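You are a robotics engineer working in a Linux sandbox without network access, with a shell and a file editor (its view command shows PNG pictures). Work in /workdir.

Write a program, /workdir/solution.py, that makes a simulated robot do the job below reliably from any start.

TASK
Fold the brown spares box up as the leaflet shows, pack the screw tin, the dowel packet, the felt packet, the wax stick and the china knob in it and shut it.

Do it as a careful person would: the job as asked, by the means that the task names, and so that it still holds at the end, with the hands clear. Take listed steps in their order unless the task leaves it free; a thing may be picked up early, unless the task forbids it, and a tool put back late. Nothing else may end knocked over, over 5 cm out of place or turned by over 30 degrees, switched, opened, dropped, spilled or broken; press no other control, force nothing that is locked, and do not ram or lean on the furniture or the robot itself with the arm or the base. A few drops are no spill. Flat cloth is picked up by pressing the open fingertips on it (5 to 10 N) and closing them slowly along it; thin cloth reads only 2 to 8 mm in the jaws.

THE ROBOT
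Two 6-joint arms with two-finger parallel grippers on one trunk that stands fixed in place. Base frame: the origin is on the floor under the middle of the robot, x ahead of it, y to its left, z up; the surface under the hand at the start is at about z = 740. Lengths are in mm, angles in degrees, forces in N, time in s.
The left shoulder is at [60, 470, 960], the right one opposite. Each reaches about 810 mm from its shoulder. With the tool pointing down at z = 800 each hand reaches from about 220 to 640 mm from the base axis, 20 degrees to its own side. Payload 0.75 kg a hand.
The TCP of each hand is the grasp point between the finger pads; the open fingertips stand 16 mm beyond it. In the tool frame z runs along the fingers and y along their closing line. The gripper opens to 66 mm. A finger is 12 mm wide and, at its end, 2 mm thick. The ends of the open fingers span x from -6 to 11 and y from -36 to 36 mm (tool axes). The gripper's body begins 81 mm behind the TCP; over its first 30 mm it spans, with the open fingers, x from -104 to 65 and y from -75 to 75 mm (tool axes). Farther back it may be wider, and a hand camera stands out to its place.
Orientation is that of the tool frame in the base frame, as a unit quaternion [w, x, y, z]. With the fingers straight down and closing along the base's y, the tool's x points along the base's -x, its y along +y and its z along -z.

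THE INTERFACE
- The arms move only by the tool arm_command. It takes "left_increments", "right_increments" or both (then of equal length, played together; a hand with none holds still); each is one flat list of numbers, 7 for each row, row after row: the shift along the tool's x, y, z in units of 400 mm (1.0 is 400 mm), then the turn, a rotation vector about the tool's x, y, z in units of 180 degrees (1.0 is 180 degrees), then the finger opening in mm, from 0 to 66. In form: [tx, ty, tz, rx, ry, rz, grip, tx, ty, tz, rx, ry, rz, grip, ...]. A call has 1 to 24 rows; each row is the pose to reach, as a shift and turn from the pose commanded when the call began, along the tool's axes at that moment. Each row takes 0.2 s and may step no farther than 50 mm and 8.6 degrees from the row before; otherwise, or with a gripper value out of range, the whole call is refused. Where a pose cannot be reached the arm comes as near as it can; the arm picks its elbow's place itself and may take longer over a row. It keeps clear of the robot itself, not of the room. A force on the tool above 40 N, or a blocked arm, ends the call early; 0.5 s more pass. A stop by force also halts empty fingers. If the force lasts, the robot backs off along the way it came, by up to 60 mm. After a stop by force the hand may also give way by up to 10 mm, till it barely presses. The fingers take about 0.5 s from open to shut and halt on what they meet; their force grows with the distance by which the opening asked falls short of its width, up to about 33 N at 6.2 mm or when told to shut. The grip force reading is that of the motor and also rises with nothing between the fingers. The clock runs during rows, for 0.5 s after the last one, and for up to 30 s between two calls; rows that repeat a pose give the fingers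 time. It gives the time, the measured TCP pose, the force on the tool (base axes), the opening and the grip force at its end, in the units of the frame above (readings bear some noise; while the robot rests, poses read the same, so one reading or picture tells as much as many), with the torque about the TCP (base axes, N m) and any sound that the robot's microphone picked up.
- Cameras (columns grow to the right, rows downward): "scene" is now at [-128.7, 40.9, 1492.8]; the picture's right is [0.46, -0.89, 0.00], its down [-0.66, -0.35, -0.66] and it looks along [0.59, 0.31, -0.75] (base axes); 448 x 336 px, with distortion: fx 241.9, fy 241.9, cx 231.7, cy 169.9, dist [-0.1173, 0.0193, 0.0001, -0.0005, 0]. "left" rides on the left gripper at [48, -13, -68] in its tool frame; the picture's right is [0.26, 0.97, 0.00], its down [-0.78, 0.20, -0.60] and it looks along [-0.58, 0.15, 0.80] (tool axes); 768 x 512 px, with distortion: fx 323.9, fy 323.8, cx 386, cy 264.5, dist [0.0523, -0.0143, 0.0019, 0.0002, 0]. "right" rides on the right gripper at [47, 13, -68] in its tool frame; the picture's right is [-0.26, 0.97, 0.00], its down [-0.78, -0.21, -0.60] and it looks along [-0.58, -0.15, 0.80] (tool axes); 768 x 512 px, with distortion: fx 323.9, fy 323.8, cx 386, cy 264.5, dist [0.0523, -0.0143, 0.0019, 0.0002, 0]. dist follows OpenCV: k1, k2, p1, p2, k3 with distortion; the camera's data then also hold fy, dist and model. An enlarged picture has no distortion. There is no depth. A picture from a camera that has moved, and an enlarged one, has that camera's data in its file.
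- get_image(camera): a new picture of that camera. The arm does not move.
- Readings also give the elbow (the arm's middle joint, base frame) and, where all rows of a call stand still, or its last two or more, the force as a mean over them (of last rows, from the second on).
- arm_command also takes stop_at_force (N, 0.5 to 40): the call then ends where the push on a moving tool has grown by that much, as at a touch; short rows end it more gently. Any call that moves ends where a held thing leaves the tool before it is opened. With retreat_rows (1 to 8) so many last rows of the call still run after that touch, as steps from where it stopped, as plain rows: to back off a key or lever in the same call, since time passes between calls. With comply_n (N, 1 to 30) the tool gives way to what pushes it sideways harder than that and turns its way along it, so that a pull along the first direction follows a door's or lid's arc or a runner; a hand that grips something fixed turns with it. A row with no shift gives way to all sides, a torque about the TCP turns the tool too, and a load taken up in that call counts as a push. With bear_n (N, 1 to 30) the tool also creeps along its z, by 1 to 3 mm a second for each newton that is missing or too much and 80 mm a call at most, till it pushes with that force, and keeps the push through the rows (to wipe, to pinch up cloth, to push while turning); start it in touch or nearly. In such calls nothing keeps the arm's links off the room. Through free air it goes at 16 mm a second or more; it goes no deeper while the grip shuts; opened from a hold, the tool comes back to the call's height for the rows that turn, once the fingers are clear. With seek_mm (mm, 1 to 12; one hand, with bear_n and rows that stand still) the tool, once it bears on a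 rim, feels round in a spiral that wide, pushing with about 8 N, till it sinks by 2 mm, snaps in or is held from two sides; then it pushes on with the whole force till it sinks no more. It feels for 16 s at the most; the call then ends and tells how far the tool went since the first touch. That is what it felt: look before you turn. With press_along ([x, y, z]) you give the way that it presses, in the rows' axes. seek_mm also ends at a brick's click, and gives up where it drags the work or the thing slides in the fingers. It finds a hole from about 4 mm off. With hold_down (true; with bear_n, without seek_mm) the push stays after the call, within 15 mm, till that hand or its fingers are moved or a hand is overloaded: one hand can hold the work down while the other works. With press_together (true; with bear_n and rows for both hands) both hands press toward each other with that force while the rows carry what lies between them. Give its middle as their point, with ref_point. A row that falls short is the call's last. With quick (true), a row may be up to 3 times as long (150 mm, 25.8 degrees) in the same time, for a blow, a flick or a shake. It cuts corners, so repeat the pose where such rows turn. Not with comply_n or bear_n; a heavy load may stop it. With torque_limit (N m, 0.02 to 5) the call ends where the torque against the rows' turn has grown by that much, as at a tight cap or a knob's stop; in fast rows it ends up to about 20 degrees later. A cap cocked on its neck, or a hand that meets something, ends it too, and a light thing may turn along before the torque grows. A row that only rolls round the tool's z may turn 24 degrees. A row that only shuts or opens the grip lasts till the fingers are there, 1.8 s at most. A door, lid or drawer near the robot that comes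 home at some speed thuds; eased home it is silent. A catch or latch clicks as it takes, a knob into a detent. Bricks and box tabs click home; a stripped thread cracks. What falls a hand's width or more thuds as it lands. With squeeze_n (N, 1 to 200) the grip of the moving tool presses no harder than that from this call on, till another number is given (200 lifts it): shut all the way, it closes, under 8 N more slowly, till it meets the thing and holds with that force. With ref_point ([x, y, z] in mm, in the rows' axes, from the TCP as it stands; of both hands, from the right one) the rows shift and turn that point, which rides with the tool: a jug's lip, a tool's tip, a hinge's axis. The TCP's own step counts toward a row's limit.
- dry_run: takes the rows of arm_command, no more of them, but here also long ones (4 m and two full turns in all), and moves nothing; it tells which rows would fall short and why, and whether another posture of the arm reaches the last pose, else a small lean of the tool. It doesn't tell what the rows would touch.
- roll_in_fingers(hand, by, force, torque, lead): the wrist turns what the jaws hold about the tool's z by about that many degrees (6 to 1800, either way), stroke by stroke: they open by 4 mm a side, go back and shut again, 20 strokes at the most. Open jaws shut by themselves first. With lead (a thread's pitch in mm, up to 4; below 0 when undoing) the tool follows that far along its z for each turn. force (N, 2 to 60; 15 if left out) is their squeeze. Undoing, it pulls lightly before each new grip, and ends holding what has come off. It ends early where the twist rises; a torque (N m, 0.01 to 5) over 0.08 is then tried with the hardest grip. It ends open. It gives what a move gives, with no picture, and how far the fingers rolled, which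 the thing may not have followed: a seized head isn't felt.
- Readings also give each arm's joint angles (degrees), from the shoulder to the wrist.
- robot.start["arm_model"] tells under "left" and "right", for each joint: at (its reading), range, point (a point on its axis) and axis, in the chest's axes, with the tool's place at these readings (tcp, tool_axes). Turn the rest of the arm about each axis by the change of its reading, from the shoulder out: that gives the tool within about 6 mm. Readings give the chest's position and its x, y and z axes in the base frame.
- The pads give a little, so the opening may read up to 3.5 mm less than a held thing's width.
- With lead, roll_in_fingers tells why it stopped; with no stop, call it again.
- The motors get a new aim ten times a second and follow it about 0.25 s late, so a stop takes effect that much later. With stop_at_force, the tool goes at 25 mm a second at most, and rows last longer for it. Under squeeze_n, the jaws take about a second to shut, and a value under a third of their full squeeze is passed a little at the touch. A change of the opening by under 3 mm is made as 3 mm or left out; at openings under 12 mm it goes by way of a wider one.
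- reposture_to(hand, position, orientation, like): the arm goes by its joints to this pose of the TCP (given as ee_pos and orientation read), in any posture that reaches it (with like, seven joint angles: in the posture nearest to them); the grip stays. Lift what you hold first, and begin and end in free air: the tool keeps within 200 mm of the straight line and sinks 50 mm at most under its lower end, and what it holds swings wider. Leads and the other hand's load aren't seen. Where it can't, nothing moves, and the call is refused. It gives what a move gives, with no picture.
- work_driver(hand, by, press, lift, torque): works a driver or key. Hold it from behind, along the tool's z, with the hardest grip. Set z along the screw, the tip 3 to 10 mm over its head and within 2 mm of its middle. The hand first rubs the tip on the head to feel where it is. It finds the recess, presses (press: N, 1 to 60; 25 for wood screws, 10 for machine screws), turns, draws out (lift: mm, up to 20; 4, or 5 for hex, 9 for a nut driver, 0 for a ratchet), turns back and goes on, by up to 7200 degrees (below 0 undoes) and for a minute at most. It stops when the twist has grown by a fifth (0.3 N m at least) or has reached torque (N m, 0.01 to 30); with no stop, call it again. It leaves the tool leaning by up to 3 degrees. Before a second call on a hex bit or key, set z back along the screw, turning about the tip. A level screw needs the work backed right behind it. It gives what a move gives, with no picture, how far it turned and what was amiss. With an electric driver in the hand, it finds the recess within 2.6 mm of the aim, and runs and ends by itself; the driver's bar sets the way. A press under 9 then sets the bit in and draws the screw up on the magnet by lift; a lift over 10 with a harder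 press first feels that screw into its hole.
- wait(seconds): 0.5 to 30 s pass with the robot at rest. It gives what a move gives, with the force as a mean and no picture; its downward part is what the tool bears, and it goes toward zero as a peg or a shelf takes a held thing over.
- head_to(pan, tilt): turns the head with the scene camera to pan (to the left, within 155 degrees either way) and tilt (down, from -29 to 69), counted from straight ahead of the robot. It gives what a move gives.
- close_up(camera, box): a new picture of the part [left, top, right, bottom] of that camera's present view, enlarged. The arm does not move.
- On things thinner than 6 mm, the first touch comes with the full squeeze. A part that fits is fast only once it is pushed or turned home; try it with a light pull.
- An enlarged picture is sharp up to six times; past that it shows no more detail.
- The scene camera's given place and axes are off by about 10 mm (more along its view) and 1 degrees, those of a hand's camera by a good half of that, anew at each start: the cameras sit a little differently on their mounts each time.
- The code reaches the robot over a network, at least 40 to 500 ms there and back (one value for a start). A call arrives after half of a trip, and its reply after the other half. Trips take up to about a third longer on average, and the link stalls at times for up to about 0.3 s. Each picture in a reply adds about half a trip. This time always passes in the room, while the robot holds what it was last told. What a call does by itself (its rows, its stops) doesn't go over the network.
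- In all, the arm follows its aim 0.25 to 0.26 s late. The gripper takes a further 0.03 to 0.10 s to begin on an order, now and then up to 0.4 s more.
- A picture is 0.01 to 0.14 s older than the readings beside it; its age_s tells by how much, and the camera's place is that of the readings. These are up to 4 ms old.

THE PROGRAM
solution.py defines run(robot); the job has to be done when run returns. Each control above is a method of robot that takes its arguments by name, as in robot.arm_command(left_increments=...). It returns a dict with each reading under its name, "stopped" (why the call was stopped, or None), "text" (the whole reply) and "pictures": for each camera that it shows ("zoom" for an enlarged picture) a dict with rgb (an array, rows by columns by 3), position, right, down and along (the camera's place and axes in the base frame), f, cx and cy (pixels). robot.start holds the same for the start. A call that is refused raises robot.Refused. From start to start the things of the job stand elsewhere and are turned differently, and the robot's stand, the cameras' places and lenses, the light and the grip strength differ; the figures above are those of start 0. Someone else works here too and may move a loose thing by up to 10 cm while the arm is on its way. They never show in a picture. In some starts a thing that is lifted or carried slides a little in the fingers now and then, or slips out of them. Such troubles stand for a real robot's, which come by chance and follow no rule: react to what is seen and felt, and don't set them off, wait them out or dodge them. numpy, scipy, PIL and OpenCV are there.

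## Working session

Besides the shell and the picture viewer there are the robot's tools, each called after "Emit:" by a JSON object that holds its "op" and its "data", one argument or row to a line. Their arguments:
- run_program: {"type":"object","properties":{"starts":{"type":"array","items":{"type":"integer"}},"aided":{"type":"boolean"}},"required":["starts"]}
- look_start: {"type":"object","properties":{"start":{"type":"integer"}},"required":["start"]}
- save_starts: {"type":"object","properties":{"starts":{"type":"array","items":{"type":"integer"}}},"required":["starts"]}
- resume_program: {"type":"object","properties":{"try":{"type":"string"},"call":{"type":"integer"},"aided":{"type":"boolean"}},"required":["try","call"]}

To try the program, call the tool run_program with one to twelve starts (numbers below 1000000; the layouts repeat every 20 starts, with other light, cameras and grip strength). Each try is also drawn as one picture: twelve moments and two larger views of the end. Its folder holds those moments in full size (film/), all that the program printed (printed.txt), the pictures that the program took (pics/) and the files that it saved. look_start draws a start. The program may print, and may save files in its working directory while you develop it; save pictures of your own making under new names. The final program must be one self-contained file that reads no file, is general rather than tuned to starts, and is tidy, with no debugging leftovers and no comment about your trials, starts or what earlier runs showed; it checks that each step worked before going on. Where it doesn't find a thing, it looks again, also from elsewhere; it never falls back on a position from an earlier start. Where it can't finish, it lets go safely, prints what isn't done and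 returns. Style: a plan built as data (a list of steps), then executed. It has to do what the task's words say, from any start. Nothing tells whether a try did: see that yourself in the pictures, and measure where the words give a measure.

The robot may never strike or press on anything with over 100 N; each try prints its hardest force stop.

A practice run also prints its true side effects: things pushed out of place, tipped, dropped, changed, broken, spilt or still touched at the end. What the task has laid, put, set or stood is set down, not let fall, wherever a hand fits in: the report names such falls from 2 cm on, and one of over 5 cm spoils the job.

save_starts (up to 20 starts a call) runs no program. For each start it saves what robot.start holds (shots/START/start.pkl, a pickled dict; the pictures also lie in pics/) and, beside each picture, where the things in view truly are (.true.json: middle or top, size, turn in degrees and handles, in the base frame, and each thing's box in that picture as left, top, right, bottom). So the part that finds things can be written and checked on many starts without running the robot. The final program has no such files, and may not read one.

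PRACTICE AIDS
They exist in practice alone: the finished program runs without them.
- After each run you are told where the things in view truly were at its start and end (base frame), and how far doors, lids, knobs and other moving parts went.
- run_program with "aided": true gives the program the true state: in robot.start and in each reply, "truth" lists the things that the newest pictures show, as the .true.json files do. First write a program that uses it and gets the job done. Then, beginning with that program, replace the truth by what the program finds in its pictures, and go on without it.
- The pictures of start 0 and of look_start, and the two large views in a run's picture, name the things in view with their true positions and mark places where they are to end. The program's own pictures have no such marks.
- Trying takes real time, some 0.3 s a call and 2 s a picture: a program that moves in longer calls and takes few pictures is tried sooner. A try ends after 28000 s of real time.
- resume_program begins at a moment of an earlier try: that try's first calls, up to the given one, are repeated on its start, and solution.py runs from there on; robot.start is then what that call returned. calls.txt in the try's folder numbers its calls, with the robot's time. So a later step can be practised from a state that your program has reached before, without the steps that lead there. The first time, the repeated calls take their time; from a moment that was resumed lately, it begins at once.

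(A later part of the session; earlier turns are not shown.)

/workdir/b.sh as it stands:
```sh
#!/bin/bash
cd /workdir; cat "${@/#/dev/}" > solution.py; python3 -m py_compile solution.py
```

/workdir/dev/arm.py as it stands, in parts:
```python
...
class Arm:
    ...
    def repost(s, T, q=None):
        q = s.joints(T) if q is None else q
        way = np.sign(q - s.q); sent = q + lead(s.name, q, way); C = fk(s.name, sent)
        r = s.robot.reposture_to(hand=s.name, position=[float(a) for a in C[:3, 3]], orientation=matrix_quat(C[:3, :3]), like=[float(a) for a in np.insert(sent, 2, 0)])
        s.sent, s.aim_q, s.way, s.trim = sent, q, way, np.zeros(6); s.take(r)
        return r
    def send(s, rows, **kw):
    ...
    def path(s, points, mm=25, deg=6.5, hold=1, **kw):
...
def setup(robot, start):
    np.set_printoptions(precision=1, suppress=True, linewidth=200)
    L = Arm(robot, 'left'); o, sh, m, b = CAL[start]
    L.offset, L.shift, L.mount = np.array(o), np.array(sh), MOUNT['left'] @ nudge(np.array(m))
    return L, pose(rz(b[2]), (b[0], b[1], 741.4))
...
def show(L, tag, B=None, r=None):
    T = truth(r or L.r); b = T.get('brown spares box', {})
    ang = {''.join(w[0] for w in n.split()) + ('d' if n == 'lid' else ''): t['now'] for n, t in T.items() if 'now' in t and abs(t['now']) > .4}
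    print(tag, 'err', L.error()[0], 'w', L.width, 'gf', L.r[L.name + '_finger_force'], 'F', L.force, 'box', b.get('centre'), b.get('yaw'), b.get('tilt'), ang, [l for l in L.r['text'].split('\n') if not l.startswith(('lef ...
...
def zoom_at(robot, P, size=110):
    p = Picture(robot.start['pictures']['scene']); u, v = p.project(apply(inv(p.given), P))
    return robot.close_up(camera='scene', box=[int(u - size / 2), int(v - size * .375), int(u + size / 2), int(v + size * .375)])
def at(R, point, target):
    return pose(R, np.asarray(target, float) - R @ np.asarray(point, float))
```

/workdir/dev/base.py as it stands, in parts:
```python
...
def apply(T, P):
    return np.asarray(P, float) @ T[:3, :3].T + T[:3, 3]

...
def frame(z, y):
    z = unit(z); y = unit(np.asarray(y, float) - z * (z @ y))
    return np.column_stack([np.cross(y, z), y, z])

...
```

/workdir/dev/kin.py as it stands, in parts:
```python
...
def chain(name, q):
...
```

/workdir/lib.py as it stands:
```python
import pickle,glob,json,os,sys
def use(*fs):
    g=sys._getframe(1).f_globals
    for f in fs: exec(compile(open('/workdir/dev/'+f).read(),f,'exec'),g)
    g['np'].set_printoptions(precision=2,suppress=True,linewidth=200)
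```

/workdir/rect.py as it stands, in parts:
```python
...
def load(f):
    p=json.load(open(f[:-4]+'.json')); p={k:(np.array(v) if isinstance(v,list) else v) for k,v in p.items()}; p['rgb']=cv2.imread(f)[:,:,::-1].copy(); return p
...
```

Emit:
{"op": "run_program", "data": {
  "starts": [1],
  "aided": true
}}

```text
start 1: the program ran to its end; ended at 17 s after 11 calls; force stops 0; side effects: none; picture: runs/013_start1/film.png
truly, at the start (base frame, mm): brown spares box middle [451.0, 396.0, 741.0], turned 6.0 degrees; screw tin middle [453.0, 96.0, 753.0], turned -96.0 degrees; brown spares box inside top [451.0, 397.0, 743.0], turned 6.0 degrees; dowel packet middle [359.0, 80.0, 753.0], turned -90.0 degrees; felt packet middle [442.0, 12.0, 752.0], turned -104.0 degrees; wax stick middle [347.0, -35.0, 752.0], turned -101.0 degrees; china knob middle [437.0, -66.0, 756.0], turned -96.0 degrees; flat grey tray middle [399.0, 18.0, 745.0], turned -96.0 degrees; brown spares box inner wall middle [469.0, 226.0, 741.0], turned to -0.0 degrees (shut 90.0, open 0.0); brown spares box left front ear middle [339.0, 276.0, 741.0], turned to -0.0 degrees (shut 90.0, open 0.0); brown spares box wall top middle [466.0, 256.0, 741.0], turned to -0.0 degrees (shut 90.0, open 0.0); brown spares box left side middle [328.0, 383.0, 741.0], turned to 0.0 degrees (shut 90.0, open 0.0); brown spares box front wall middle [463.0, 287.0, 741.0], turned to -0.0 degrees (shut 90.0, open 0.0); brown spares box left back ear middle [317.0, 490.0, 741.0], turned to 0.0 degrees (shut 90.0, open 0.0)
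truly, at the end (base frame, mm): brown spares box middle [463.0, 396.0, 742.0], turned 6.0 degrees; screw tin middle [453.0, 96.0, 753.0], turned -96.0 degrees; brown spares box inside top [463.0, 397.0, 743.0], turned 6.0 degrees; dowel packet middle [359.0, 80.0, 753.0], turned -90.0 degrees; felt packet middle [442.0, 12.0, 752.0], turned -104.0 degrees; wax stick middle [347.0, -35.0, 752.0], turned -101.0 degrees; china knob middle [437.0, -66.0, 756.0], turned -96.0 degrees; brown spares box left side middle [339.0, 383.0, 742.0], turned to 0.2 degrees (shut 90.0, open 0.0); brown spares box left back ear middle [329.0, 490.0, 742.0], turned to 0.0 degrees (shut 90.0, open 0.0); brown spares box left front ear middle [350.0, 276.0, 742.0], turned to 0.0 degrees (shut 90.0, open 0.0); brown spares box back wall middle [452.0, 504.0, 742.0], turned to -0.0 degrees (shut 90.0, open 0.0); brown spares box front wall middle [474.0, 287.0, 742.0], turned to 0.0 degrees (shut 90.0, open 0.0); brown spares box wall top middle [477.0, 256.0, 742.0], turned to 0.0 degrees (shut 90.0, open 0.0); brown spares box left lid wing middle [329.0, 600.0, 742.0], turned to 0.0 degrees (shut 90.0, open 0.0); brown spares box inner wall middle [480.0, 226.0, 742.0], turned to -0.0 degrees (shut 90.0, open 0.0); brown spares box lid middle [442.0, 608.0, 741.0], turned to 0.0 degrees (shut 90.0, open 0.0)
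truly, parts that move: brown spares box inner wall turns from 90 (shut) to 0 (open) degrees: -0 at the start, -0 to -0 on the way, -0 at the end; brown spares box left front ear turns from 90 (shut) to 0 (open) degrees: -0 at the start, -0 to -0 on the way, 0 at the end; brown spares box wall top turns from 90 (shut) to 0 (open) degrees: -0 at the start, -0 to -0 on the way, 0 at the end; brown spares box left side turns from 90 (shut) to 0 (open) degrees: 0 at the start, 0 to 9.7 on the way, 0.2 at the end; brown spares box front wall turns from 90 (shut) to 0 (open) degrees: -0 at the start, -0 to -0 on the way, 0 at the end; brown spares box left back ear turns from 90 (shut) to 0 (open) degrees: 0 at the start, 0 to 0 on the way, 0 at the end; brown spares box back wall turns from 90 (shut) to 0 (open) degrees: -0 at the start, -0 to -0 on the way, -0 at the end; brown spares box left lid wing turns from 90 (shut) to 0 (open) degrees: 0 at the start, 0 to 0 on the way, 0 at the end
down err [ 0.1 -0.9  2.8] w 66.0 gf 0.0 F [-1.4  1.  18.4] box [452.0, 395.0, 742.0] 6.0 0 {} 
pinch err [-0.4 -1.1  2.5] w 61.2 gf 8.8 F [-11.3  -1.1  20.6] box [452.0, 395.0, 741.0] 6.0 0 {} 
b3 err [-0.1 -0.9  2.7] w 61.2 gf 8.1 F [-9.   1.3 15.3] box [452.0, 395.0, 741.0] 6.0 0 {'ls': 2.9} 
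b6 err [-0.1 -0.9  2.6] w 60.9 gf 10.9 F [-7.5  0.6 11.7] box [452.0, 395.0, 741.0] 6.0 0 {'ls': 5.9} 
b10 err [ 0.2 -1.1  2.7] w 60.9 gf 10.4 F [-7.8  1.7 13.5] box [452.0, 395.0, 741.0] 6.0 0 {'ls': 9.7} 
b15 err [ 2.3 -0.1  1. ] w 40.1 gf 0.1 F [-1.7  0.5  1.8] box [452.0, 395.0, 742.0] 6.0 0 {} 
open err [ 0.8 -0.1  2.8] w 63.6 gf 0.1 F [-7.6  0.8 17.1] box [462.0, 395.0, 741.0] 6.0 0 {} 
up err [ 2.2  1.6 -0.2] w 66.0 gf 0.0 F [-0.7 -0.2 -1.9] box [463.0, 396.0, 742.0] 6.0 0 {}
```

```bash
cd /workdir && cat > dev/e1.py <<'EOF'
def run(robot):
    L,B=setup(robot,1)
    o=-X; h=np.array([-96.4,0,0.0]); Lf=55.3
    def P(b,d,dz,lean0,g=None,up=0,w=None):
        tip=h-o*d+Z*1.5
        edge=h+Lf*(o*math.cos(math.radians(b))+Z*math.sin(math.radians(b)))
        v=edge+Z*1.5-tip; a=math.degrees(math.atan2(v[2],v@o))+lean0; w=np.linalg.norm(v) if w is None else w
        R=frame(-Z*math.cos(math.radians(a))+o*math.sin(math.radians(a)),o)
        return B@at(R,(3.3,-w/2,16),tip+Z*(dz+up)),(w if g is None else g)
    L.repost(P(0,8,0,0,up=60)[0])
    for d,dz,l0,sq in ((8,-2.5,-2.5,20),):
        L.path([P(0,d,dz,l0,up=10,w=66)])
        L.path([P(0,d,dz,l0,w=66)],mm=3); show(L,f'down')
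        L.path([P(0,d,dz,l0,g=0)],hold=4,squeeze_n=sq); show(L,'pinch')
        for b in (8,8,8,11,14,17,20,25,30,40,50):
            L.path([P(b,d,dz,l0,g=0)],deg=2,hold=0); show(L,f'b{b}')
            if L.width<45: break
            if b in (11,20): robot.close_up(camera='left',box=[420,170,600,290])
        zoom_at(robot,apply(B,h),80)
        if L.width>45: L.path([P(b,d,dz,l0,g=66)],hold=3); show(L,'open')
        L.path([P(b,d,dz,l0,g=L.grip,up=40)],hold=3); show(L,'up')
EOF
./b.sh base.py kin.py vis.py box.py arm.py e1.py
```

```text
(no output)
```

Emit:
{"op": "run_program", "data": {
  "starts": [1],
  "aided": true
}}

```text
start 1: the program ran to its end; ended at 10 s after 7 calls; force stops 1, the hardest at 40 N; side effects: none; picture: runs/014_start1/film.png
truly, at the start (base frame, mm): brown spares box middle [451.0, 396.0, 741.0], turned 6.0 degrees; screw tin middle [453.0, 96.0, 753.0], turned -96.0 degrees; brown spares box inside top [451.0, 397.0, 743.0], turned 6.0 degrees; dowel packet middle [359.0, 80.0, 753.0], turned -90.0 degrees; felt packet middle [442.0, 12.0, 752.0], turned -104.0 degrees; wax stick middle [347.0, -35.0, 752.0], turned -101.0 degrees; china knob middle [437.0, -66.0, 756.0], turned -96.0 degrees; flat grey tray middle [399.0, 18.0, 745.0], turned -96.0 degrees; brown spares box inner wall middle [469.0, 226.0, 741.0], turned to -0.0 degrees (shut 90.0, open 0.0); brown spares box left front ear middle [339.0, 276.0, 741.0], turned to -0.0 degrees (shut 90.0, open 0.0); brown spares box wall top middle [466.0, 256.0, 741.0], turned to -0.0 degrees (shut 90.0, open 0.0); brown spares box left side middle [328.0, 383.0, 741.0], turned to 0.0 degrees (shut 90.0, open 0.0); brown spares box front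 wall middle [463.0, 287.0, 741.0], turned to -0.0 degrees (shut 90.0, open 0.0); brown spares box left back ear middle [317.0, 490.0, 741.0], turned to 0.0 degrees (shut 90.0, open 0.0)
truly, at the end (base frame, mm): brown spares box middle [485.0, 397.0, 742.0], turned 7.0 degrees; screw tin middle [453.0, 96.0, 753.0], turned -96.0 degrees; brown spares box inside top [485.0, 399.0, 743.0], turned 7.0 degrees; dowel packet middle [359.0, 80.0, 753.0], turned -90.0 degrees; felt packet middle [442.0, 12.0, 752.0], turned -104.0 degrees; wax stick middle [347.0, -35.0, 752.0], turned -101.0 degrees; china knob middle [437.0, -66.0, 756.0], turned -96.0 degrees; brown spares box left side middle [362.0, 383.0, 742.0], turned to -0.1 degrees (shut 90.0, open 0.0); brown spares box left back ear middle [350.0, 490.0, 742.0], turned to 1.2 degrees (shut 90.0, open 0.0); brown spares box left front ear middle [374.0, 276.0, 742.0], turned to 1.3 degrees (shut 90.0, open 0.0); brown spares box back wall middle [473.0, 505.0, 742.0], turned to -0.0 degrees (shut 90.0, open 0.0); brown spares box front wall middle [498.0, 288.0, 742.0], turned to 0.1 degrees (shut 90.0, open 0.0); brown spares box wall top middle [501.0, 258.0, 742.0], turned to -0.0 degrees (shut 90.0, open 0.0); brown spares box left lid wing middle [348.0, 599.0, 742.0], turned to 0.0 degrees (shut 90.0, open 0.0); brown spares box inner wall middle [505.0, 227.0, 742.0], turned to -0.0 degrees (shut 90.0, open 0.0); brown spares box lid middle [461.0, 609.0, 742.0], turned to 0.0 degrees (shut 90.0, open 0.0)
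truly, parts that move: brown spares box inner wall turns from 90 (shut) to 0 (open) degrees: -0 at the start, -0 to -0 on the way, -0 at the end; brown spares box left front ear turns from 90 (shut) to 0 (open) degrees: -0 at the start, -0 to 1.3 on the way, 1.3 at the end; brown spares box wall top turns from 90 (shut) to 0 (open) degrees: -0 at the start, -0 to -0 on the way, -0 at the end; brown spares box left side turns from 90 (shut) to 0 (open) degrees: 0 at the start, -0.1 to 0 on the way, -0.1 at the end; brown spares box front wall turns from 90 (shut) to 0 (open) degrees: -0 at the start, -0 to 0.1 on the way, 0.1 at the end; brown spares box left back ear turns from 90 (shut) to 0 (open) degrees: 0 at the start, 0 to 1.2 on the way, 1.2 at the end; brown spares box back wall turns from 90 (shut) to 0 (open) degrees: -0 at the start, -0 to -0 on the way, -0 at the end; brown spares box left lid wing turns from 90 (shut) to 0 (open) degrees: 0 at the start, 0 to 0 on the way, 0 at the end
down err [-0.6 -0.8  2.8] w 64.9 gf 0.0 F [-5.3  2.5 15.8] box [452.0, 395.0, 741.0] 6.0 0 {} 
STOPPED stopped in row 3 (left hand): the force on the tool passed its limit at 40 N (the readings are from after the stop); the commanded pose is now the measured one
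pinch err [0. 0. 0.] w 32.6 gf 0.4 F [-0.1  0.4  7.3] box [481.0, 395.0, 741.0] 6.0 0 {'lbe': 1.2, 'lfe': 1.2} ['stops so far: 1, the hardest at 40 N', 'stopped in row 3 (left hand): the force on the tool passed its limit at 40 N (the readings are from after the stop); the commanded pose is now the measured one']
b8 err [ 1.8 -0.4  4.5] w 0.0 gf 16.9 F [-3.   0.   0.4] box [485.0, 397.0, 742.0] 7.0 0 {'lbe': 1.2, 'lfe': 1.3} ['stops so far: 1, the hardest at 40 N']
up err [1.9 0.7 5. ] w 0.0 gf 17.5 F [-0.3 -0.5 -0.9] box [485.0, 397.0, 742.0] 7.0 0 {'lbe': 1.2, 'lfe': 1.3} ['stops so far: 1, the hardest at 40 N']
```

```bash
cd /workdir && cat > dev/e1.py <<'EOF'
def run(robot):
    L,B=setup(robot,1)
    o=-Y; h=np.array([-120,-78.2,0.0]); Lf=60.2
    def P(b,d,dz,lean0,g=None,up=0,w=None):
        tip=h-o*d+Z*1.5
        edge=h+Lf*(o*math.cos(math.radians(b))+Z*math.sin(math.radians(b)))
        v=edge+Z*1.5-tip; a=math.degrees(math.atan2(v[2],v@o))+lean0; w=np.linalg.norm(v) if w is None else w
        R=frame(-Z*math.cos(math.radians(a))+o*math.sin(math.radians(a)),-o)
        return B@at(R,(3.3,w/2,16),tip+Z*(dz+up)),(w if g is None else g)
    L.repost(P(0,8,0,0,up=60)[0])
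    for d,dz,l0,sq in ((4,-2.5,-2.3,8),):
        L.path([P(0,d,dz,l0,up=10,w=66)])
        L.path([P(0,d,dz,l0,w=66)],mm=3); show(L,f'down')
        L.path([P(0,d,dz,l0,g=0)],hold=4,squeeze_n=sq); show(L,'pinch')
        for b in (5,10,15,20,25,30,40):
            L.path([P(b,d,dz,l0,g=0)],deg=2,hold=0); show(L,f'b{b}')
            if L.width<45: break
        zoom_at(robot,apply(B,h),80)
        if L.width>45: L.path([P(b,d,dz,l0,g=66,up=3)],hold=3); show(L,'open')
        L.path([P(b,d,dz,l0,g=L.grip,up=60)],hold=3); show(L,'up')
        L.r=robot.wait(seconds=5); show(L,'wait')
EOF
./b.sh base.py kin.py vis.py box.py arm.py e1.py
```

```text
(no output)
```

Emit:
{"op": "run_program", "data": {
  "starts": [1],
  "aided": true
}}

```text
start 1: the program ran to its end; ended at 26 s after 14 calls; force stops 0; side effects: none; picture: runs/015_start1/film.png
truly, at the start (base frame, mm): brown spares box middle [451.0, 396.0, 741.0], turned 6.0 degrees; screw tin middle [453.0, 96.0, 753.0], turned -96.0 degrees; brown spares box inside top [451.0, 397.0, 743.0], turned 6.0 degrees; dowel packet middle [359.0, 80.0, 753.0], turned -90.0 degrees; felt packet middle [442.0, 12.0, 752.0], turned -104.0 degrees; wax stick middle [347.0, -35.0, 752.0], turned -101.0 degrees; china knob middle [437.0, -66.0, 756.0], turned -96.0 degrees; flat grey tray middle [399.0, 18.0, 745.0], turned -96.0 degrees; brown spares box inner wall middle [469.0, 226.0, 741.0], turned to -0.0 degrees (shut 90.0, open 0.0); brown spares box left front ear middle [339.0, 276.0, 741.0], turned to -0.0 degrees (shut 90.0, open 0.0); brown spares box wall top middle [466.0, 256.0, 741.0], turned to -0.0 degrees (shut 90.0, open 0.0); brown spares box left side middle [328.0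, 383.0, 741.0], turned to 0.0 degrees (shut 90.0, open 0.0); brown spares box front wall middle [463.0, 287.0, 741.0], turned to -0.0 degrees (shut 90.0, open 0.0); brown spares box left back ear middle [317.0, 490.0, 741.0], turned to 0.0 degrees (shut 90.0, open 0.0)
truly, at the end (base frame, mm): brown spares box middle [452.0, 402.0, 742.0], turned 7.0 degrees; screw tin middle [453.0, 96.0, 753.0], turned -96.0 degrees; brown spares box inside top [452.0, 403.0, 743.0], turned 7.0 degrees; dowel packet middle [359.0, 80.0, 753.0], turned -90.0 degrees; felt packet middle [442.0, 12.0, 752.0], turned -104.0 degrees; wax stick middle [347.0, -35.0, 752.0], turned -101.0 degrees; china knob middle [437.0, -66.0, 756.0], turned -96.0 degrees; brown spares box left front ear middle [342.0, 281.0, 746.0], turned to 8.5 degrees (shut 90.0, open 0.0); brown spares box left side middle [329.0, 387.0, 742.0], turned to -0.0 degrees (shut 90.0, open 0.0); brown spares box front wall middle [465.0, 293.0, 742.0], turned to 0.0 degrees (shut 90.0, open 0.0); brown spares box wall top middle [469.0, 262.0, 742.0], turned to -0.0 degrees (shut 90.0, open 0.0); brown spares box inner wall middle [472.0, 232.0, 742.0], turned to -0.0 degrees (shut 90.0, open 0.0); brown spares box left back ear middle [317.0, 494.0, 742.0], turned to 0.0 degrees (shut 90.0, open 0.0); brown spares box back wall middle [440.0, 510.0, 742.0], turned to -0.0 degrees (shut 90.0, open 0.0); brown spares box right front ear middle [588.0, 309.0, 742.0], turned to 0.0 degrees (shut 90.0, open 0.0); flat grey tray middle [399.0, 18.0, 745.0], turned -96.0 degrees
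truly, parts that move: brown spares box inner wall turns from 90 (shut) to 0 (open) degrees: -0 at the start, -0 to -0 on the way, -0 at the end; brown spares box left front ear turns from 90 (shut) to 0 (open) degrees: -0 at the start, -0 to 28.9 on the way, 8.5 at the end; brown spares box wall top turns from 90 (shut) to 0 (open) degrees: -0 at the start, -0 to -0 on the way, -0 at the end; brown spares box left side turns from 90 (shut) to 0 (open) degrees: 0 at the start, 0 to 0 on the way, -0 at the end; brown spares box front wall turns from 90 (shut) to 0 (open) degrees: -0 at the start, -0 to -0 on the way, 0 at the end; brown spares box left back ear turns from 90 (shut) to 0 (open) degrees: 0 at the start, 0 to 0 on the way, 0 at the end; brown spares box right front ear turns from 90 (shut) to 0 (open) degrees: -0 at the start, -0 to -0 on the way, 0 at the end; brown spares box back wall turns from 90 (shut) to 0 (open) degrees: -0 at the start, -0 to -0 on the way, -0 at the end
down err [-0.  -0.7  2.5] w 66.0 gf 0.0 F [-5.1  3.7 11.5] box [452.0, 396.0, 742.0] 6.0 0 {} 
pinch err [ 0.6 -0.6  2.7] w 62.6 gf 6.4 F [ 0.1 -1.1 21. ] box [452.0, 395.0, 742.0] 6.0 0 {} 
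b5 err [ 0.8 -1.9  3.3] w 53.0 gf 4.1 F [ 0.3 -2.8  1.6] box [452.0, 399.0, 742.0] 6.0 0 {'lfe': 5.4} 
b10 err [ 0.8 -1.7  3.5] w 50.3 gf 6.7 F [ 0.9 -2.9  4.8] box [452.0, 400.0, 742.0] 6.0 0 {'lfe': 9.9} 
b15 err [ 1.1 -2.   3.8] w 49.3 gf 6.2 F [ 0.2 -1.4  6.2] box [452.0, 400.0, 742.0] 6.0 0 {'lfe': 14.7} 
b20 err [ 1.5 -1.8  3.9] w 49.3 gf 6.5 F [-0.3 -2.1  2.8] box [452.0, 400.0, 742.0] 6.0 0 {'lfe': 19.4} 
b25 err [ 2.6 -1.5  4.3] w 48.6 gf 6.1 F [ 0.  -1.   3.8] box [453.0, 401.0, 742.0] 7.0 0 {'lfe': 24.1} 
b30 err [ 2.8 -2.   5.2] w 46.6 gf 6.8 F [-1.5  2.1 14.5] box [453.0, 401.0, 742.0] 7.0 0 {'lfe': 28.9} 
b40 err [ 0.5 -0.2  0.2] w 19.4 gf 0.1 F [ 0.8 -0.4  1.3] box [452.0, 402.0, 742.0] 7.0 0 {'lfe': 8.5} 
up err [1.6 0.8 0.2] w 0.0 gf 8.7 F [ 0.3  0.  -2.3] box [452.0, 402.0, 742.0] 7.0 0 {'lfe': 8.5} 
wait err [1.6 0.8 0.2] w 0.0 gf 8.1 F [ 0.3  0.  -2.3] box [452.0, 402.0, 742.0] 7.0 0 {'lfe': 8.5}
```

```bash
cd /workdir && cat t6.py; python3 -c "
import pickle
d=pickle.load(open('runs/007_start1/log.pkl','rb'))
print(type(d),len(d)); print(d[15].keys() if isinstance(d[15],dict) else [type(x) for x in d[15]])
"; ls runs/008_start1 runs/009_start1 runs/010_start1; cat runs/011_start1/printed.txt; cat runs/010_start1/printed.txt
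```

```text
from lib import *; use('base.py','kin.py')
G=pickle.load(open(sys.argv[1],'rb'))
sent,q,way,aim,F,M=[np.array([g[k] for g in G]) for k in range(6)]
def grav(q):
    T,P,A=chain('left',q); m=[(P[1]*.5+P[2]*.5,.8,1),(P[2]*.5+P[3]*.5,.7,2),(P[3]*.6+T[:3,3]*.4,.8,5)]
    return np.array([sum(np.cross(p-P[j],[0,0,-9.81*w])@A[j]/1000 for p,w,l in m if l>=j) for j in range(6)])
g=np.array([grav(a) for a in q]); lag=sent-q
tau=[]
for a,f,m in zip(q,F,M):
    T,P,A=chain('left',a); tau.append(np.cross(A,T[:3,3]-P)@f/1000+A@m)
tau=np.array(tau)
for j in range(6):
    A=np.c_[np.ones(len(q)),g[:,j],way[:,j],way[:,j]*abs(g[:,j])]
    c=np.linalg.lstsq(A,lag[:,j],rcond=None)[0]; A2=np.c_[np.ones(len(q)),lag[:,j],g[:,j]]; c2=np.linalg.lstsq(A2,tau[:,j],rcond=None)[0]
    print(j,'lag',c.round(3),np.std(lag[:,j]-A@c).round(2),'tau',c2.round(3),np.std(tau[:,j]-A2@c2).round(3),'g',g[:,j].mean().round(2),g[:,j].std().round(2))
e=np.array([fk('left',a)[:3,3]-fk('left',b)[:3,3] for a,b in zip(q,aim)])
for k in range(5): print(k,e[k::5].mean(0),e[k::5].std(0))
for k in range(1,26): print(k%5,(aim[k]-aim[k-1])[:3],(q[k]-q[k-1])[:3],lag[k],F[k])
print('----')
R=[]
for j in range(6):
    A=np.c_[np.ones(len(q)),g[:,j],way[:,j],way[:,j]*abs(g[:,j])]
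    c=np.linalg.lstsq(A,lag[:,j],rcond=None)[0]; r=lag[:,j]-A@c; R.append(r)
    print(j,[round(np.corrcoef(r[k:],r[:-k])[0,1],2) for k in (1,2,3,5,10)],[round((r*way[:,j])[k::5].mean(),2) for k in range(5)],[round(r[k::5].std(),2) for k in range(5)])
R=np.array(R).T; print(np.corrcoef(R.T))
e=np.array([fk('left',a+r)[:3,3]-fk('left',a)[:3,3] for a,r in zip(q,R)]); print(e.std(0))
<class 'list'> 34
dict_keys(['hand', 'cmd', 'r', 'pic'])
runs/008_start1:
calls.txt
film
film.png
log.pkl
pics
printed.txt
solution.py

runs/009_start1:
calls.txt
film
film.png
pics
printed.txt
solution.py

runs/010_start1:
calls.txt
film
film.png
pics
printed.txt
solution.py
dz-1.5 err [-0.6  1.2  1.8] w 65.3 gf 0.0 F [-3.8  1.9 12.3] box [452.0, 395.0, 741.0] 6.0 0 {} 
pinch err [-0.9  0.9  1.9] w 61.2 gf 0.0 F [-7.5  2.1 13.7] box [451.0, 395.0, 741.0] 6.0 0 {} 
pinch err [-0.1  0.6  2. ] w 57.5 gf 0.0 F [-6.8  1.6 11.7] box [452.0, 395.0, 741.0] 6.0 0 {} 
a3 err [0.1 0.2 1.9] w 57.5 gf 0.1 F [-5.8  2.3  7.8] box [452.0, 395.0, 741.0] 6.0 0 {} 
a10 err [0.2 0.4 1.9] w 57.5 gf 0.0 F [-4.6  1.5  6.5] box [453.0, 395.0, 741.0] 6.0 0 {} 
a20 err [0.2 0.3 1.8] w 57.5 gf 0.0 F [-2.9  2.1  5. ] box [453.0, 395.0, 741.0] 6.0 0 {} 
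a30 err [0.9 0.1 2.1] w 57.5 gf 0.0 F [-4.   0.8  5.2] box [453.0, 395.0, 741.0] 6.0 0 {} 
a40 err [0.7 0.1 2.2] w 57.5 gf 0.1 F [-3.1  1.8  5.3] box [453.0, 395.0, 741.0] 6.0 0 {} 
open err [0.7 0.1 2.4] w 65.3 gf 0.1 F [ 3.9 -0.1  0.4] box [453.0, 395.0, 741.0] 6.0 0 {} 
up err [ 0.8 -0.1  1.2] w 65.6 gf 0.0 F [-0.5 -0.1 -2. ] box [453.0, 395.0, 742.0] 6.0 0 {} 
up err [0.5 0.5 1.7] w 65.6 gf 0.1 F [ 2.6 -0.3  0. ] box [453.0, 395.0, 742.0] 6.0 0 {} 
hover err [-1.   0.7  0. ] w 66.0 gf 0.0 F [1.3 0.5 0.7] box [451.0, 396.0, 741.0] 6.0 0 {} 
dz3 err [-1.7  0.8 -0.7] w 66.0 gf 0.0 F [-0.3  0.3  1.7] box [451.0, 396.0, 741.0] 6.0 0 {} 
dz2 err [-1.6  0.7 -1.1] w 66.0 gf 0.0 F [ 0.1 -0.3  1.6] box [451.0, 396.0, 741.0] 6.0 0 {} 
dz1 err [-1.8  0.8 -0.4] w 66.0 gf 0.0 F [ 0.6 -0.4  1.2] box [451.0, 396.0, 742.0] 6.0 0 {} 
dz0.5 err [-1.8  0.8  0. ] w 66.0 gf 0.0 F [-0.5  0.2  4. ] box [451.0, 396.0, 741.0] 6.0 0 {} 
pinch err [-0.5  0.4  0.1] w 61.5 gf 0.1 F [-3.4  1.4  5. ] box [452.0, 395.0, 741.0] 6.0 0 {} 
pinch err [0.3 0.  0.1] w 57.8 gf 0.0 F [-2.5  0.8  1.4] box [453.0, 395.0, 742.0] 6.0 0 {} 
pinch err [ 0.6  0.  -0.1] w 54.7 gf 0.0 F [-2.9  0.   3.4] box [456.0, 396.0, 742.0] 6.0 0 {} 
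a3 err [ 0.1  0.2 -0. ] w 54.7 gf 0.1 F [-1.5  0.7 -0.1] box [456.0, 396.0, 742.0] 6.0 0 {} 
a10 err [0.1 0.1 0.7] w 54.7 gf 0.0 F [-3.2  0.6  1.2] box [456.0, 396.0, 742.0] 6.0 0 {} 
a20 err [-0.3  0.7  0.4] w 54.7 gf 0.1 F [-1.7  0.6  0.3] box [456.0, 396.0, 742.0] 6.0 0 {} 
a30 err [0.4 0.1 0.5] w 54.7 gf 0.1 F [-3.3  0.8  0.9] box [456.0, 396.0, 742.0] 6.0 0 {} 
a40 err [-0.2 -0.9  0.7] w 54.7 gf 0.0 F [-3.6  1.4  1.4] box [456.0, 396.0, 742.0] 6.0 0 {} 
open err [ 0.1 -0.8  0.5] w 65.6 gf 0.0 F [ 3.6 -0.3 -2.2] box [457.0, 396.0, 742.0] 6.0 0 {} 
up err [ 0.3 -0.3  1.8] w 65.6 gf 0.1 F [-1.4 -0.4 -1. ] box [457.0, 396.0, 742.0] 6.0 0 {} 
up err [0.2 0.3 0.5] w 65.6 gf 0.1 F [ 3.4 -0.3 -0.9] box [457.0, 396.0, 742.0] 6.0 0 {} 
```

```bash
cd /workdir && python3 t6.py runs/008_start1/log.pkl | head -14; cat runs/009_start1/printed.txt
```

```text
0 lag [0.01 0.   0.19 0.  ] 0.11 tau [ 0.02 -0.22  0.  ] 0.247 g 0.0 0.0
1 lag [-0.15 -0.17  0.42  0.09] 0.14 tau [-0.26 -0.04  0.07] 0.368 g 5.61 1.33
2 lag [-0.02 -0.14  0.43 -0.01] 0.22 tau [-0.06 -1.7  -0.21] 0.523 g 2.64 0.35
3 lag [ 0.   -0.51  0.15  0.13] 0.19 tau [-0.02 -0.01  0.12] 0.112 g 0.0 0.13
4 lag [ 0.02 -0.56  0.22  0.01] 0.21 tau [-0.06  0.64  0.51] 0.52 g -0.08 0.12
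5 lag [ 0.04 -0.    0.18  0.  ] 0.24 tau [-0.    0.01 -0.  ] 0.023 g -0.0 0.0
0 [ 0.17 -0.08 -0.01] [1.18 0.69 1.62]
1 [ 0.14  0.17 -0.32] [0.89 0.88 1.98]
2 [ 0.32  0.2  -0.25] [1.   0.75 2.28]
3 [ 0.11  0.1  -0.61] [1.04 0.52 1.9 ]
4 [ 0.12 -0.17 -0.21] [1.28 0.82 2.19]
1 [ 4.82 -2.16  1.55] [ 4.73 -2.28  1.62] [ 0.22 -1.2   0.11  0.04  0.44  0.3 ] [ 2.3  1.5 -0.6]
2 [-2.35  0.05  0.51] [-1.92 -0.03  0.59] [-0.51 -1.12  0.03  0.61  0.56 -0.52] [ 2.7  0.2 -1.6]
3 [ 0.75  0.53 -0.74] [ 0.43  1.03 -0.5 ] [ 0.11  0.29 -1.16  0.17  0.61  0.06] [-2.3 -0.1  0.1]
hover err [-1.   0.7  0. ] w 66.0 gf 0.0 F [1.3 0.5 0.7] box [451.0, 396.0, 741.0] 6.0 0 {} 
dz2 err [-1.6  0.8 -0.8] w 66.0 gf 0.0 F [0.  0.2 1.7] box [451.0, 396.0, 741.0] 6.0 0 {} 
dz0 err [-1.3  0.9  0.4] w 66.0 gf 0.0 F [-1.   1.2 11.9] box [452.0, 395.0, 741.0] 6.0 0 {} 
dz-2 err [-1.1  0.9  2.3] w 66.0 gf 0.1 F [-1.7  2.4 23. ] box [452.0, 395.0, 742.0] 6.0 0 {} 
dz-4 err [-1.1  0.9  4.3] w 66.0 gf 0.1 F [-5.2  3.2 31.8] box [452.0, 395.0, 742.0] 6.0 0 {} 
dz-6 err [-1.1  0.9  6.3] w 66.0 gf 0.9 F [-7.8  3.1 38.5] box [452.0, 395.0, 742.0] 6.0 0 {} 
pinch err [ 3.7 -1.2  9.3] w 56.1 gf 0.4 F [-1.4  0.2  0.6] box [457.0, 396.0, 742.0] 7.0 0 {} 
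a3 err [ 2.6 -1.2 10.4] w 56.1 gf 0.0 F [-2.6  0.3  1.5] box [457.0, 396.0, 742.0] 7.0 0 {} 
a10 err [ 2.  -1.3 10.7] w 56.1 gf 0.1 F [-3.1  0.3  0.7] box [457.0, 396.0, 742.0] 7.0 0 {} 
a20 err [ 1.9 -0.4 10.1] w 56.1 gf 0.0 F [-2.6  0.   1.2] box [457.0, 396.0, 742.0] 7.0 0 {} 
a30 err [ 2.4 -1.  10.2] w 56.1 gf 0.1 F [-2.8  0.1  1. ] box [457.0, 396.0, 742.0] 7.0 0 {} 
a40 err [ 2.4 -2.  11.2] w 56.1 gf 0.1 F [-3.2 -0.5  1.6] box [457.0, 396.0, 742.0] 7.0 0 {} 
open err [ 1.9 -2.  10.1] w 66.0 gf 0.0 F [ 2.7  0.1 -2.1] box [457.0, 396.0, 742.0] 7.0 0 {} 
up err [ 1.8 -1.7 11.1] w 66.0 gf 0.1 F [-0.5 -0.1 -0.5] box [457.0, 396.0, 742.0] 7.0 0 {} 
up err [ 1.6 -0.2 10.7] w 66.0 gf 0.0 F [ 3.5 -0.1 -0.5] box [457.0, 396.0, 742.0] 7.0 0 {} 
```

```bash
cd /workdir && cat > dev/e1.py <<'EOF'
def run(robot):
    import pickle
    L,B=setup(robot,1)
    T=B@at(frame(-Z,-X),(3.3,0,16),(-40,0,60))
    L.repost(T); q0=L.sent.copy(); out=[]
    def step(d,n=1,hold=0):
        a=L.sent.copy(); b=q0+d
        L.send([(a+(b-a)*(i+1)/n,0) for i in range(n)]+[(b,0)]*hold); out.append((b.copy(),np.delete(L.r['left_joint angles'],2),L.q.copy(),L.force,L.r['left_ft_torque']))
    for d in np.r_[np.arange(0,2.01,.2),np.arange(1.8,-2.01,-.2),np.arange(-1.8,.01,.2)]: step(d)
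    for d in (2,-2,2,-2,0,0,0): step(d,1,2)
    for d in (2,-2,2,-2,0,0,0): step(d,8,2)
    pickle.dump((q0,out),open('log.pkl','wb'))
    for b,qr,q,F,M in out:
        T,P,A=chain('left',q); tau=np.cross(A,T[:3,3]-P)@F/1000+A@M
        print('%5.1f'%(b-q0)[0],np.array2string(q-q0,precision=2,floatmode='fixed'),np.array2string(tau,precision=2,floatmode='fixed'),F)
EOF
./b.sh base.py kin.py vis.py box.py arm.py e1.py
```

```text
(no output)
```

Emit:
{"op": "run_program", "data": {
  "starts": [1],
  "aided": true
}}

```text
start 1: the program crashed; ended at 40 s after 44 calls; force stops 0; side effects: none; picture: runs/016_start1/film.png
truly, at the start (base frame, mm): brown spares box middle [451.0, 396.0, 741.0], turned 6.0 degrees; screw tin middle [453.0, 96.0, 753.0], turned -96.0 degrees; brown spares box inside top [451.0, 397.0, 743.0], turned 6.0 degrees; dowel packet middle [359.0, 80.0, 753.0], turned -90.0 degrees; felt packet middle [442.0, 12.0, 752.0], turned -104.0 degrees; wax stick middle [347.0, -35.0, 752.0], turned -101.0 degrees; china knob middle [437.0, -66.0, 756.0], turned -96.0 degrees; flat grey tray middle [399.0, 18.0, 745.0], turned -96.0 degrees; brown spares box inner wall middle [469.0, 226.0, 741.0], turned to -0.0 degrees (shut 90.0, open 0.0); brown spares box left front ear middle [339.0, 276.0, 741.0], turned to -0.0 degrees (shut 90.0, open 0.0); brown spares box wall top middle [466.0, 256.0, 741.0], turned to -0.0 degrees (shut 90.0, open 0.0); brown spares box left side middle [328.0, 383.0, 741.0], turned to 0.0 degrees (shut 90.0, open 0.0); brown spares box front wall middle [463.0, 287.0, 741.0], turned to -0.0 degrees (shut 90.0, open 0.0); brown spares box left back ear middle [317.0, 490.0, 741.0],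 turned to 0.0 degrees (shut 90.0, open 0.0)
truly, at the end (base frame, mm): brown spares box middle [451.0, 396.0, 741.0], turned 6.0 degrees; screw tin middle [453.0, 96.0, 753.0], turned -96.0 degrees; brown spares box inside top [451.0, 397.0, 743.0], turned 6.0 degrees; dowel packet middle [359.0, 80.0, 753.0], turned -90.0 degrees; felt packet middle [442.0, 12.0, 752.0], turned -104.0 degrees; wax stick middle [347.0, -35.0, 752.0], turned -101.0 degrees; china knob middle [437.0, -66.0, 756.0], turned -96.0 degrees; brown spares box left side middle [328.0, 383.0, 741.0], turned to 0.0 degrees (shut 90.0, open 0.0); brown spares box left front ear middle [339.0, 276.0, 741.0], turned to -0.0 degrees (shut 90.0, open 0.0); brown spares box left back ear middle [317.0, 490.0, 741.0], turned to 0.0 degrees (shut 90.0, open 0.0); brown spares box front wall middle [463.0, 287.0, 741.0], turned to -0.0 degrees (shut 90.0, open 0.0); brown spares box back wall middle [440.0, 504.0, 741.0], turned to -0.0 degrees (shut 90.0, open 0.0); brown spares box wall top middle [466.0, 256.0, 741.0], turned to -0.0 degrees (shut 90.0, open 0.0); brown spares box inner wall middle [469.0, 226.0, 741.0], turned to -0.0 degrees (shut 90.0, open 0.0); brown spares box right side middle [575.0, 408.0, 741.0], turned to 0.0 degrees (shut 90.0, open 0.0); brown spares box right front ear middle [586.0, 301.0, 741.0], turned to -0.0 degrees (shut 90.0, open 0.0)
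truly, parts that move: brown spares box inner wall turns from 90 (shut) to 0 (open) degrees: -0 at the start, -0 to -0 on the way, -0 at the end; brown spares box left front ear turns from 90 (shut) to 0 (open) degrees: -0 at the start, -0 to -0 on the way, -0 at the end; brown spares box wall top turns from 90 (shut) to 0 (open) degrees: -0 at the start, -0 to -0 on the way, -0 at the end; brown spares box left side turns from 90 (shut) to 0 (open) degrees: 0 at the start, 0 to 0 on the way, 0 at the end; brown spares box front wall turns from 90 (shut) to 0 (open) degrees: -0 at the start, -0 to -0 on the way, -0 at the end; brown spares box left back ear turns from 90 (shut) to 0 (open) degrees: 0 at the start, 0 to 0 on the way, 0 at the end; brown spares box back wall turns from 90 (shut) to 0 (open) degrees: -0 at the start, -0 to -0 on the way, -0 at the end; brown spares box right side turns from 90 (shut) to 0 (open) degrees: 0 at the start, 0 to 0 on the way, 0 at the end
Traceback (most recent call last):
  File "solution.py", line 362, in run
    for d in (2,-2,2,-2,0,0,0): step(d,1,2)
                                ~~~~^^^^^^^
  File "solution.py", line 360, in step
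    L.send([(a+(b-a)*(i+1)/n,0) for i in range(n)]+[(b,0)]*hold); out.append((b.copy(),np.delete(L.r['left_joint angles'],2),L.q.copy(),L.force,L.r['left_ft_torque']))
    ~~~~~~^^^^^^^^^^^^^^^^^^^^^^^^^^^^^^^^^^^^^^^^^^^^^^^^^^^^^^
  File "solution.py", line 305, in send
    r = s.robot.arm_command(**{s.name + '_increments': [float(a) for a in flat]}, **kw)
Refused: row 1 steps farther than a row can; nothing moved
```

```bash
cd /workdir && python3 - <<'EOF'
s=open('dev/e1.py').read()
s=s.replace("step(d,1,2)","step(d,2,2)").replace("        print('%5.1f'","        if 0: print('%5.1f'")
open('dev/e1.py','w').write(s)
EOF
./b.sh base.py kin.py vis.py box.py arm.py e1.py
```

```text
(no output)
```

Emit:
{"op": "run_program", "data": {
  "starts": [1]
}}

```text
start 1: the program ran to its end; ended at 67 s after 56 calls; force stops 0; side effects: none; picture: runs/017_start1/film.png
truly, at the start (base frame, mm): brown spares box middle [451.0, 396.0, 741.0], turned 6.0 degrees; screw tin middle [453.0, 96.0, 753.0], turned -96.0 degrees; brown spares box inside top [451.0, 397.0, 743.0], turned 6.0 degrees; dowel packet middle [359.0, 80.0, 753.0], turned -90.0 degrees; felt packet middle [442.0, 12.0, 752.0], turned -104.0 degrees; wax stick middle [347.0, -35.0, 752.0], turned -101.0 degrees; china knob middle [437.0, -66.0, 756.0], turned -96.0 degrees; flat grey tray middle [399.0, 18.0, 745.0], turned -96.0 degrees; brown spares box inner wall middle [469.0, 226.0, 741.0], turned to -0.0 degrees (shut 90.0, open 0.0); brown spares box left front ear middle [339.0, 276.0, 741.0], turned to -0.0 degrees (shut 90.0, open 0.0); brown spares box wall top middle [466.0, 256.0, 741.0], turned to -0.0 degrees (shut 90.0, open 0.0); brown spares box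 left side middle [328.0, 383.0, 741.0], turned to 0.0 degrees (shut 90.0, open 0.0); brown spares box front wall middle [463.0, 287.0, 741.0], turned to -0.0 degrees (shut 90.0, open 0.0); brown spares box left back ear middle [317.0, 490.0, 741.0], turned to 0.0 degrees (shut 90.0, open 0.0)
truly, at the end (base frame, mm): brown spares box middle [451.0, 396.0, 741.0], turned 6.0 degrees; screw tin middle [453.0, 96.0, 753.0], turned -96.0 degrees; brown spares box inside top [451.0, 397.0, 743.0], turned 6.0 degrees; dowel packet middle [359.0, 80.0, 753.0], turned -90.0 degrees; felt packet middle [442.0, 12.0, 752.0], turned -104.0 degrees; wax stick middle [347.0, -35.0, 752.0], turned -101.0 degrees; china knob middle [437.0, -66.0, 756.0], turned -96.0 degrees; brown spares box left side middle [328.0, 383.0, 741.0], turned to 0.0 degrees (shut 90.0, open 0.0); brown spares box back wall middle [440.0, 504.0, 741.0], turned to -0.0 degrees (shut 90.0, open 0.0); brown spares box front wall middle [463.0, 287.0, 741.0], turned to -0.0 degrees (shut 90.0, open 0.0); brown spares box left back ear middle [317.0, 490.0, 741.0], turned to 0.0 degrees (shut 90.0, open 0.0); brown spares box left front ear middle [339.0, 276.0, 741.0], turned to -0.0 degrees (shut 90.0, open 0.0); brown spares box wall top middle [466.0, 256.0, 741.0], turned to -0.0 degrees (shut 90.0, open 0.0); brown spares box right side middle [575.0, 408.0, 741.0], turned to 0.0 degrees (shut 90.0, open 0.0); brown spares box inner wall middle [469.0, 226.0, 741.0], turned to -0.0 degrees (shut 90.0, open 0.0); brown spares box right back ear middle [564.0, 515.0, 741.0], turned to 0.0 degrees (shut 90.0, open 0.0)
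truly, parts that move: brown spares box inner wall turns from 90 (shut) to 0 (open) degrees: -0 at the start, -0 to -0 on the way, -0 at the end; brown spares box left front ear turns from 90 (shut) to 0 (open) degrees: -0 at the start, -0 to -0 on the way, -0 at the end; brown spares box wall top turns from 90 (shut) to 0 (open) degrees: -0 at the start, -0 to -0 on the way, -0 at the end; brown spares box left side turns from 90 (shut) to 0 (open) degrees: 0 at the start, 0 to 0 on the way, 0 at the end; brown spares box front wall turns from 90 (shut) to 0 (open) degrees: -0 at the start, -0 to -0 on the way, -0 at the end; brown spares box left back ear turns from 90 (shut) to 0 (open) degrees: 0 at the start, 0 to 0 on the way, 0 at the end; brown spares box back wall turns from 90 (shut) to 0 (open) degrees: -0 at the start, -0 to -0 on the way, -0 at the end; brown spares box right side turns from 90 (shut) to 0 (open) degrees: 0 at the start, 0 to 0 on the way, 0 at the end
```

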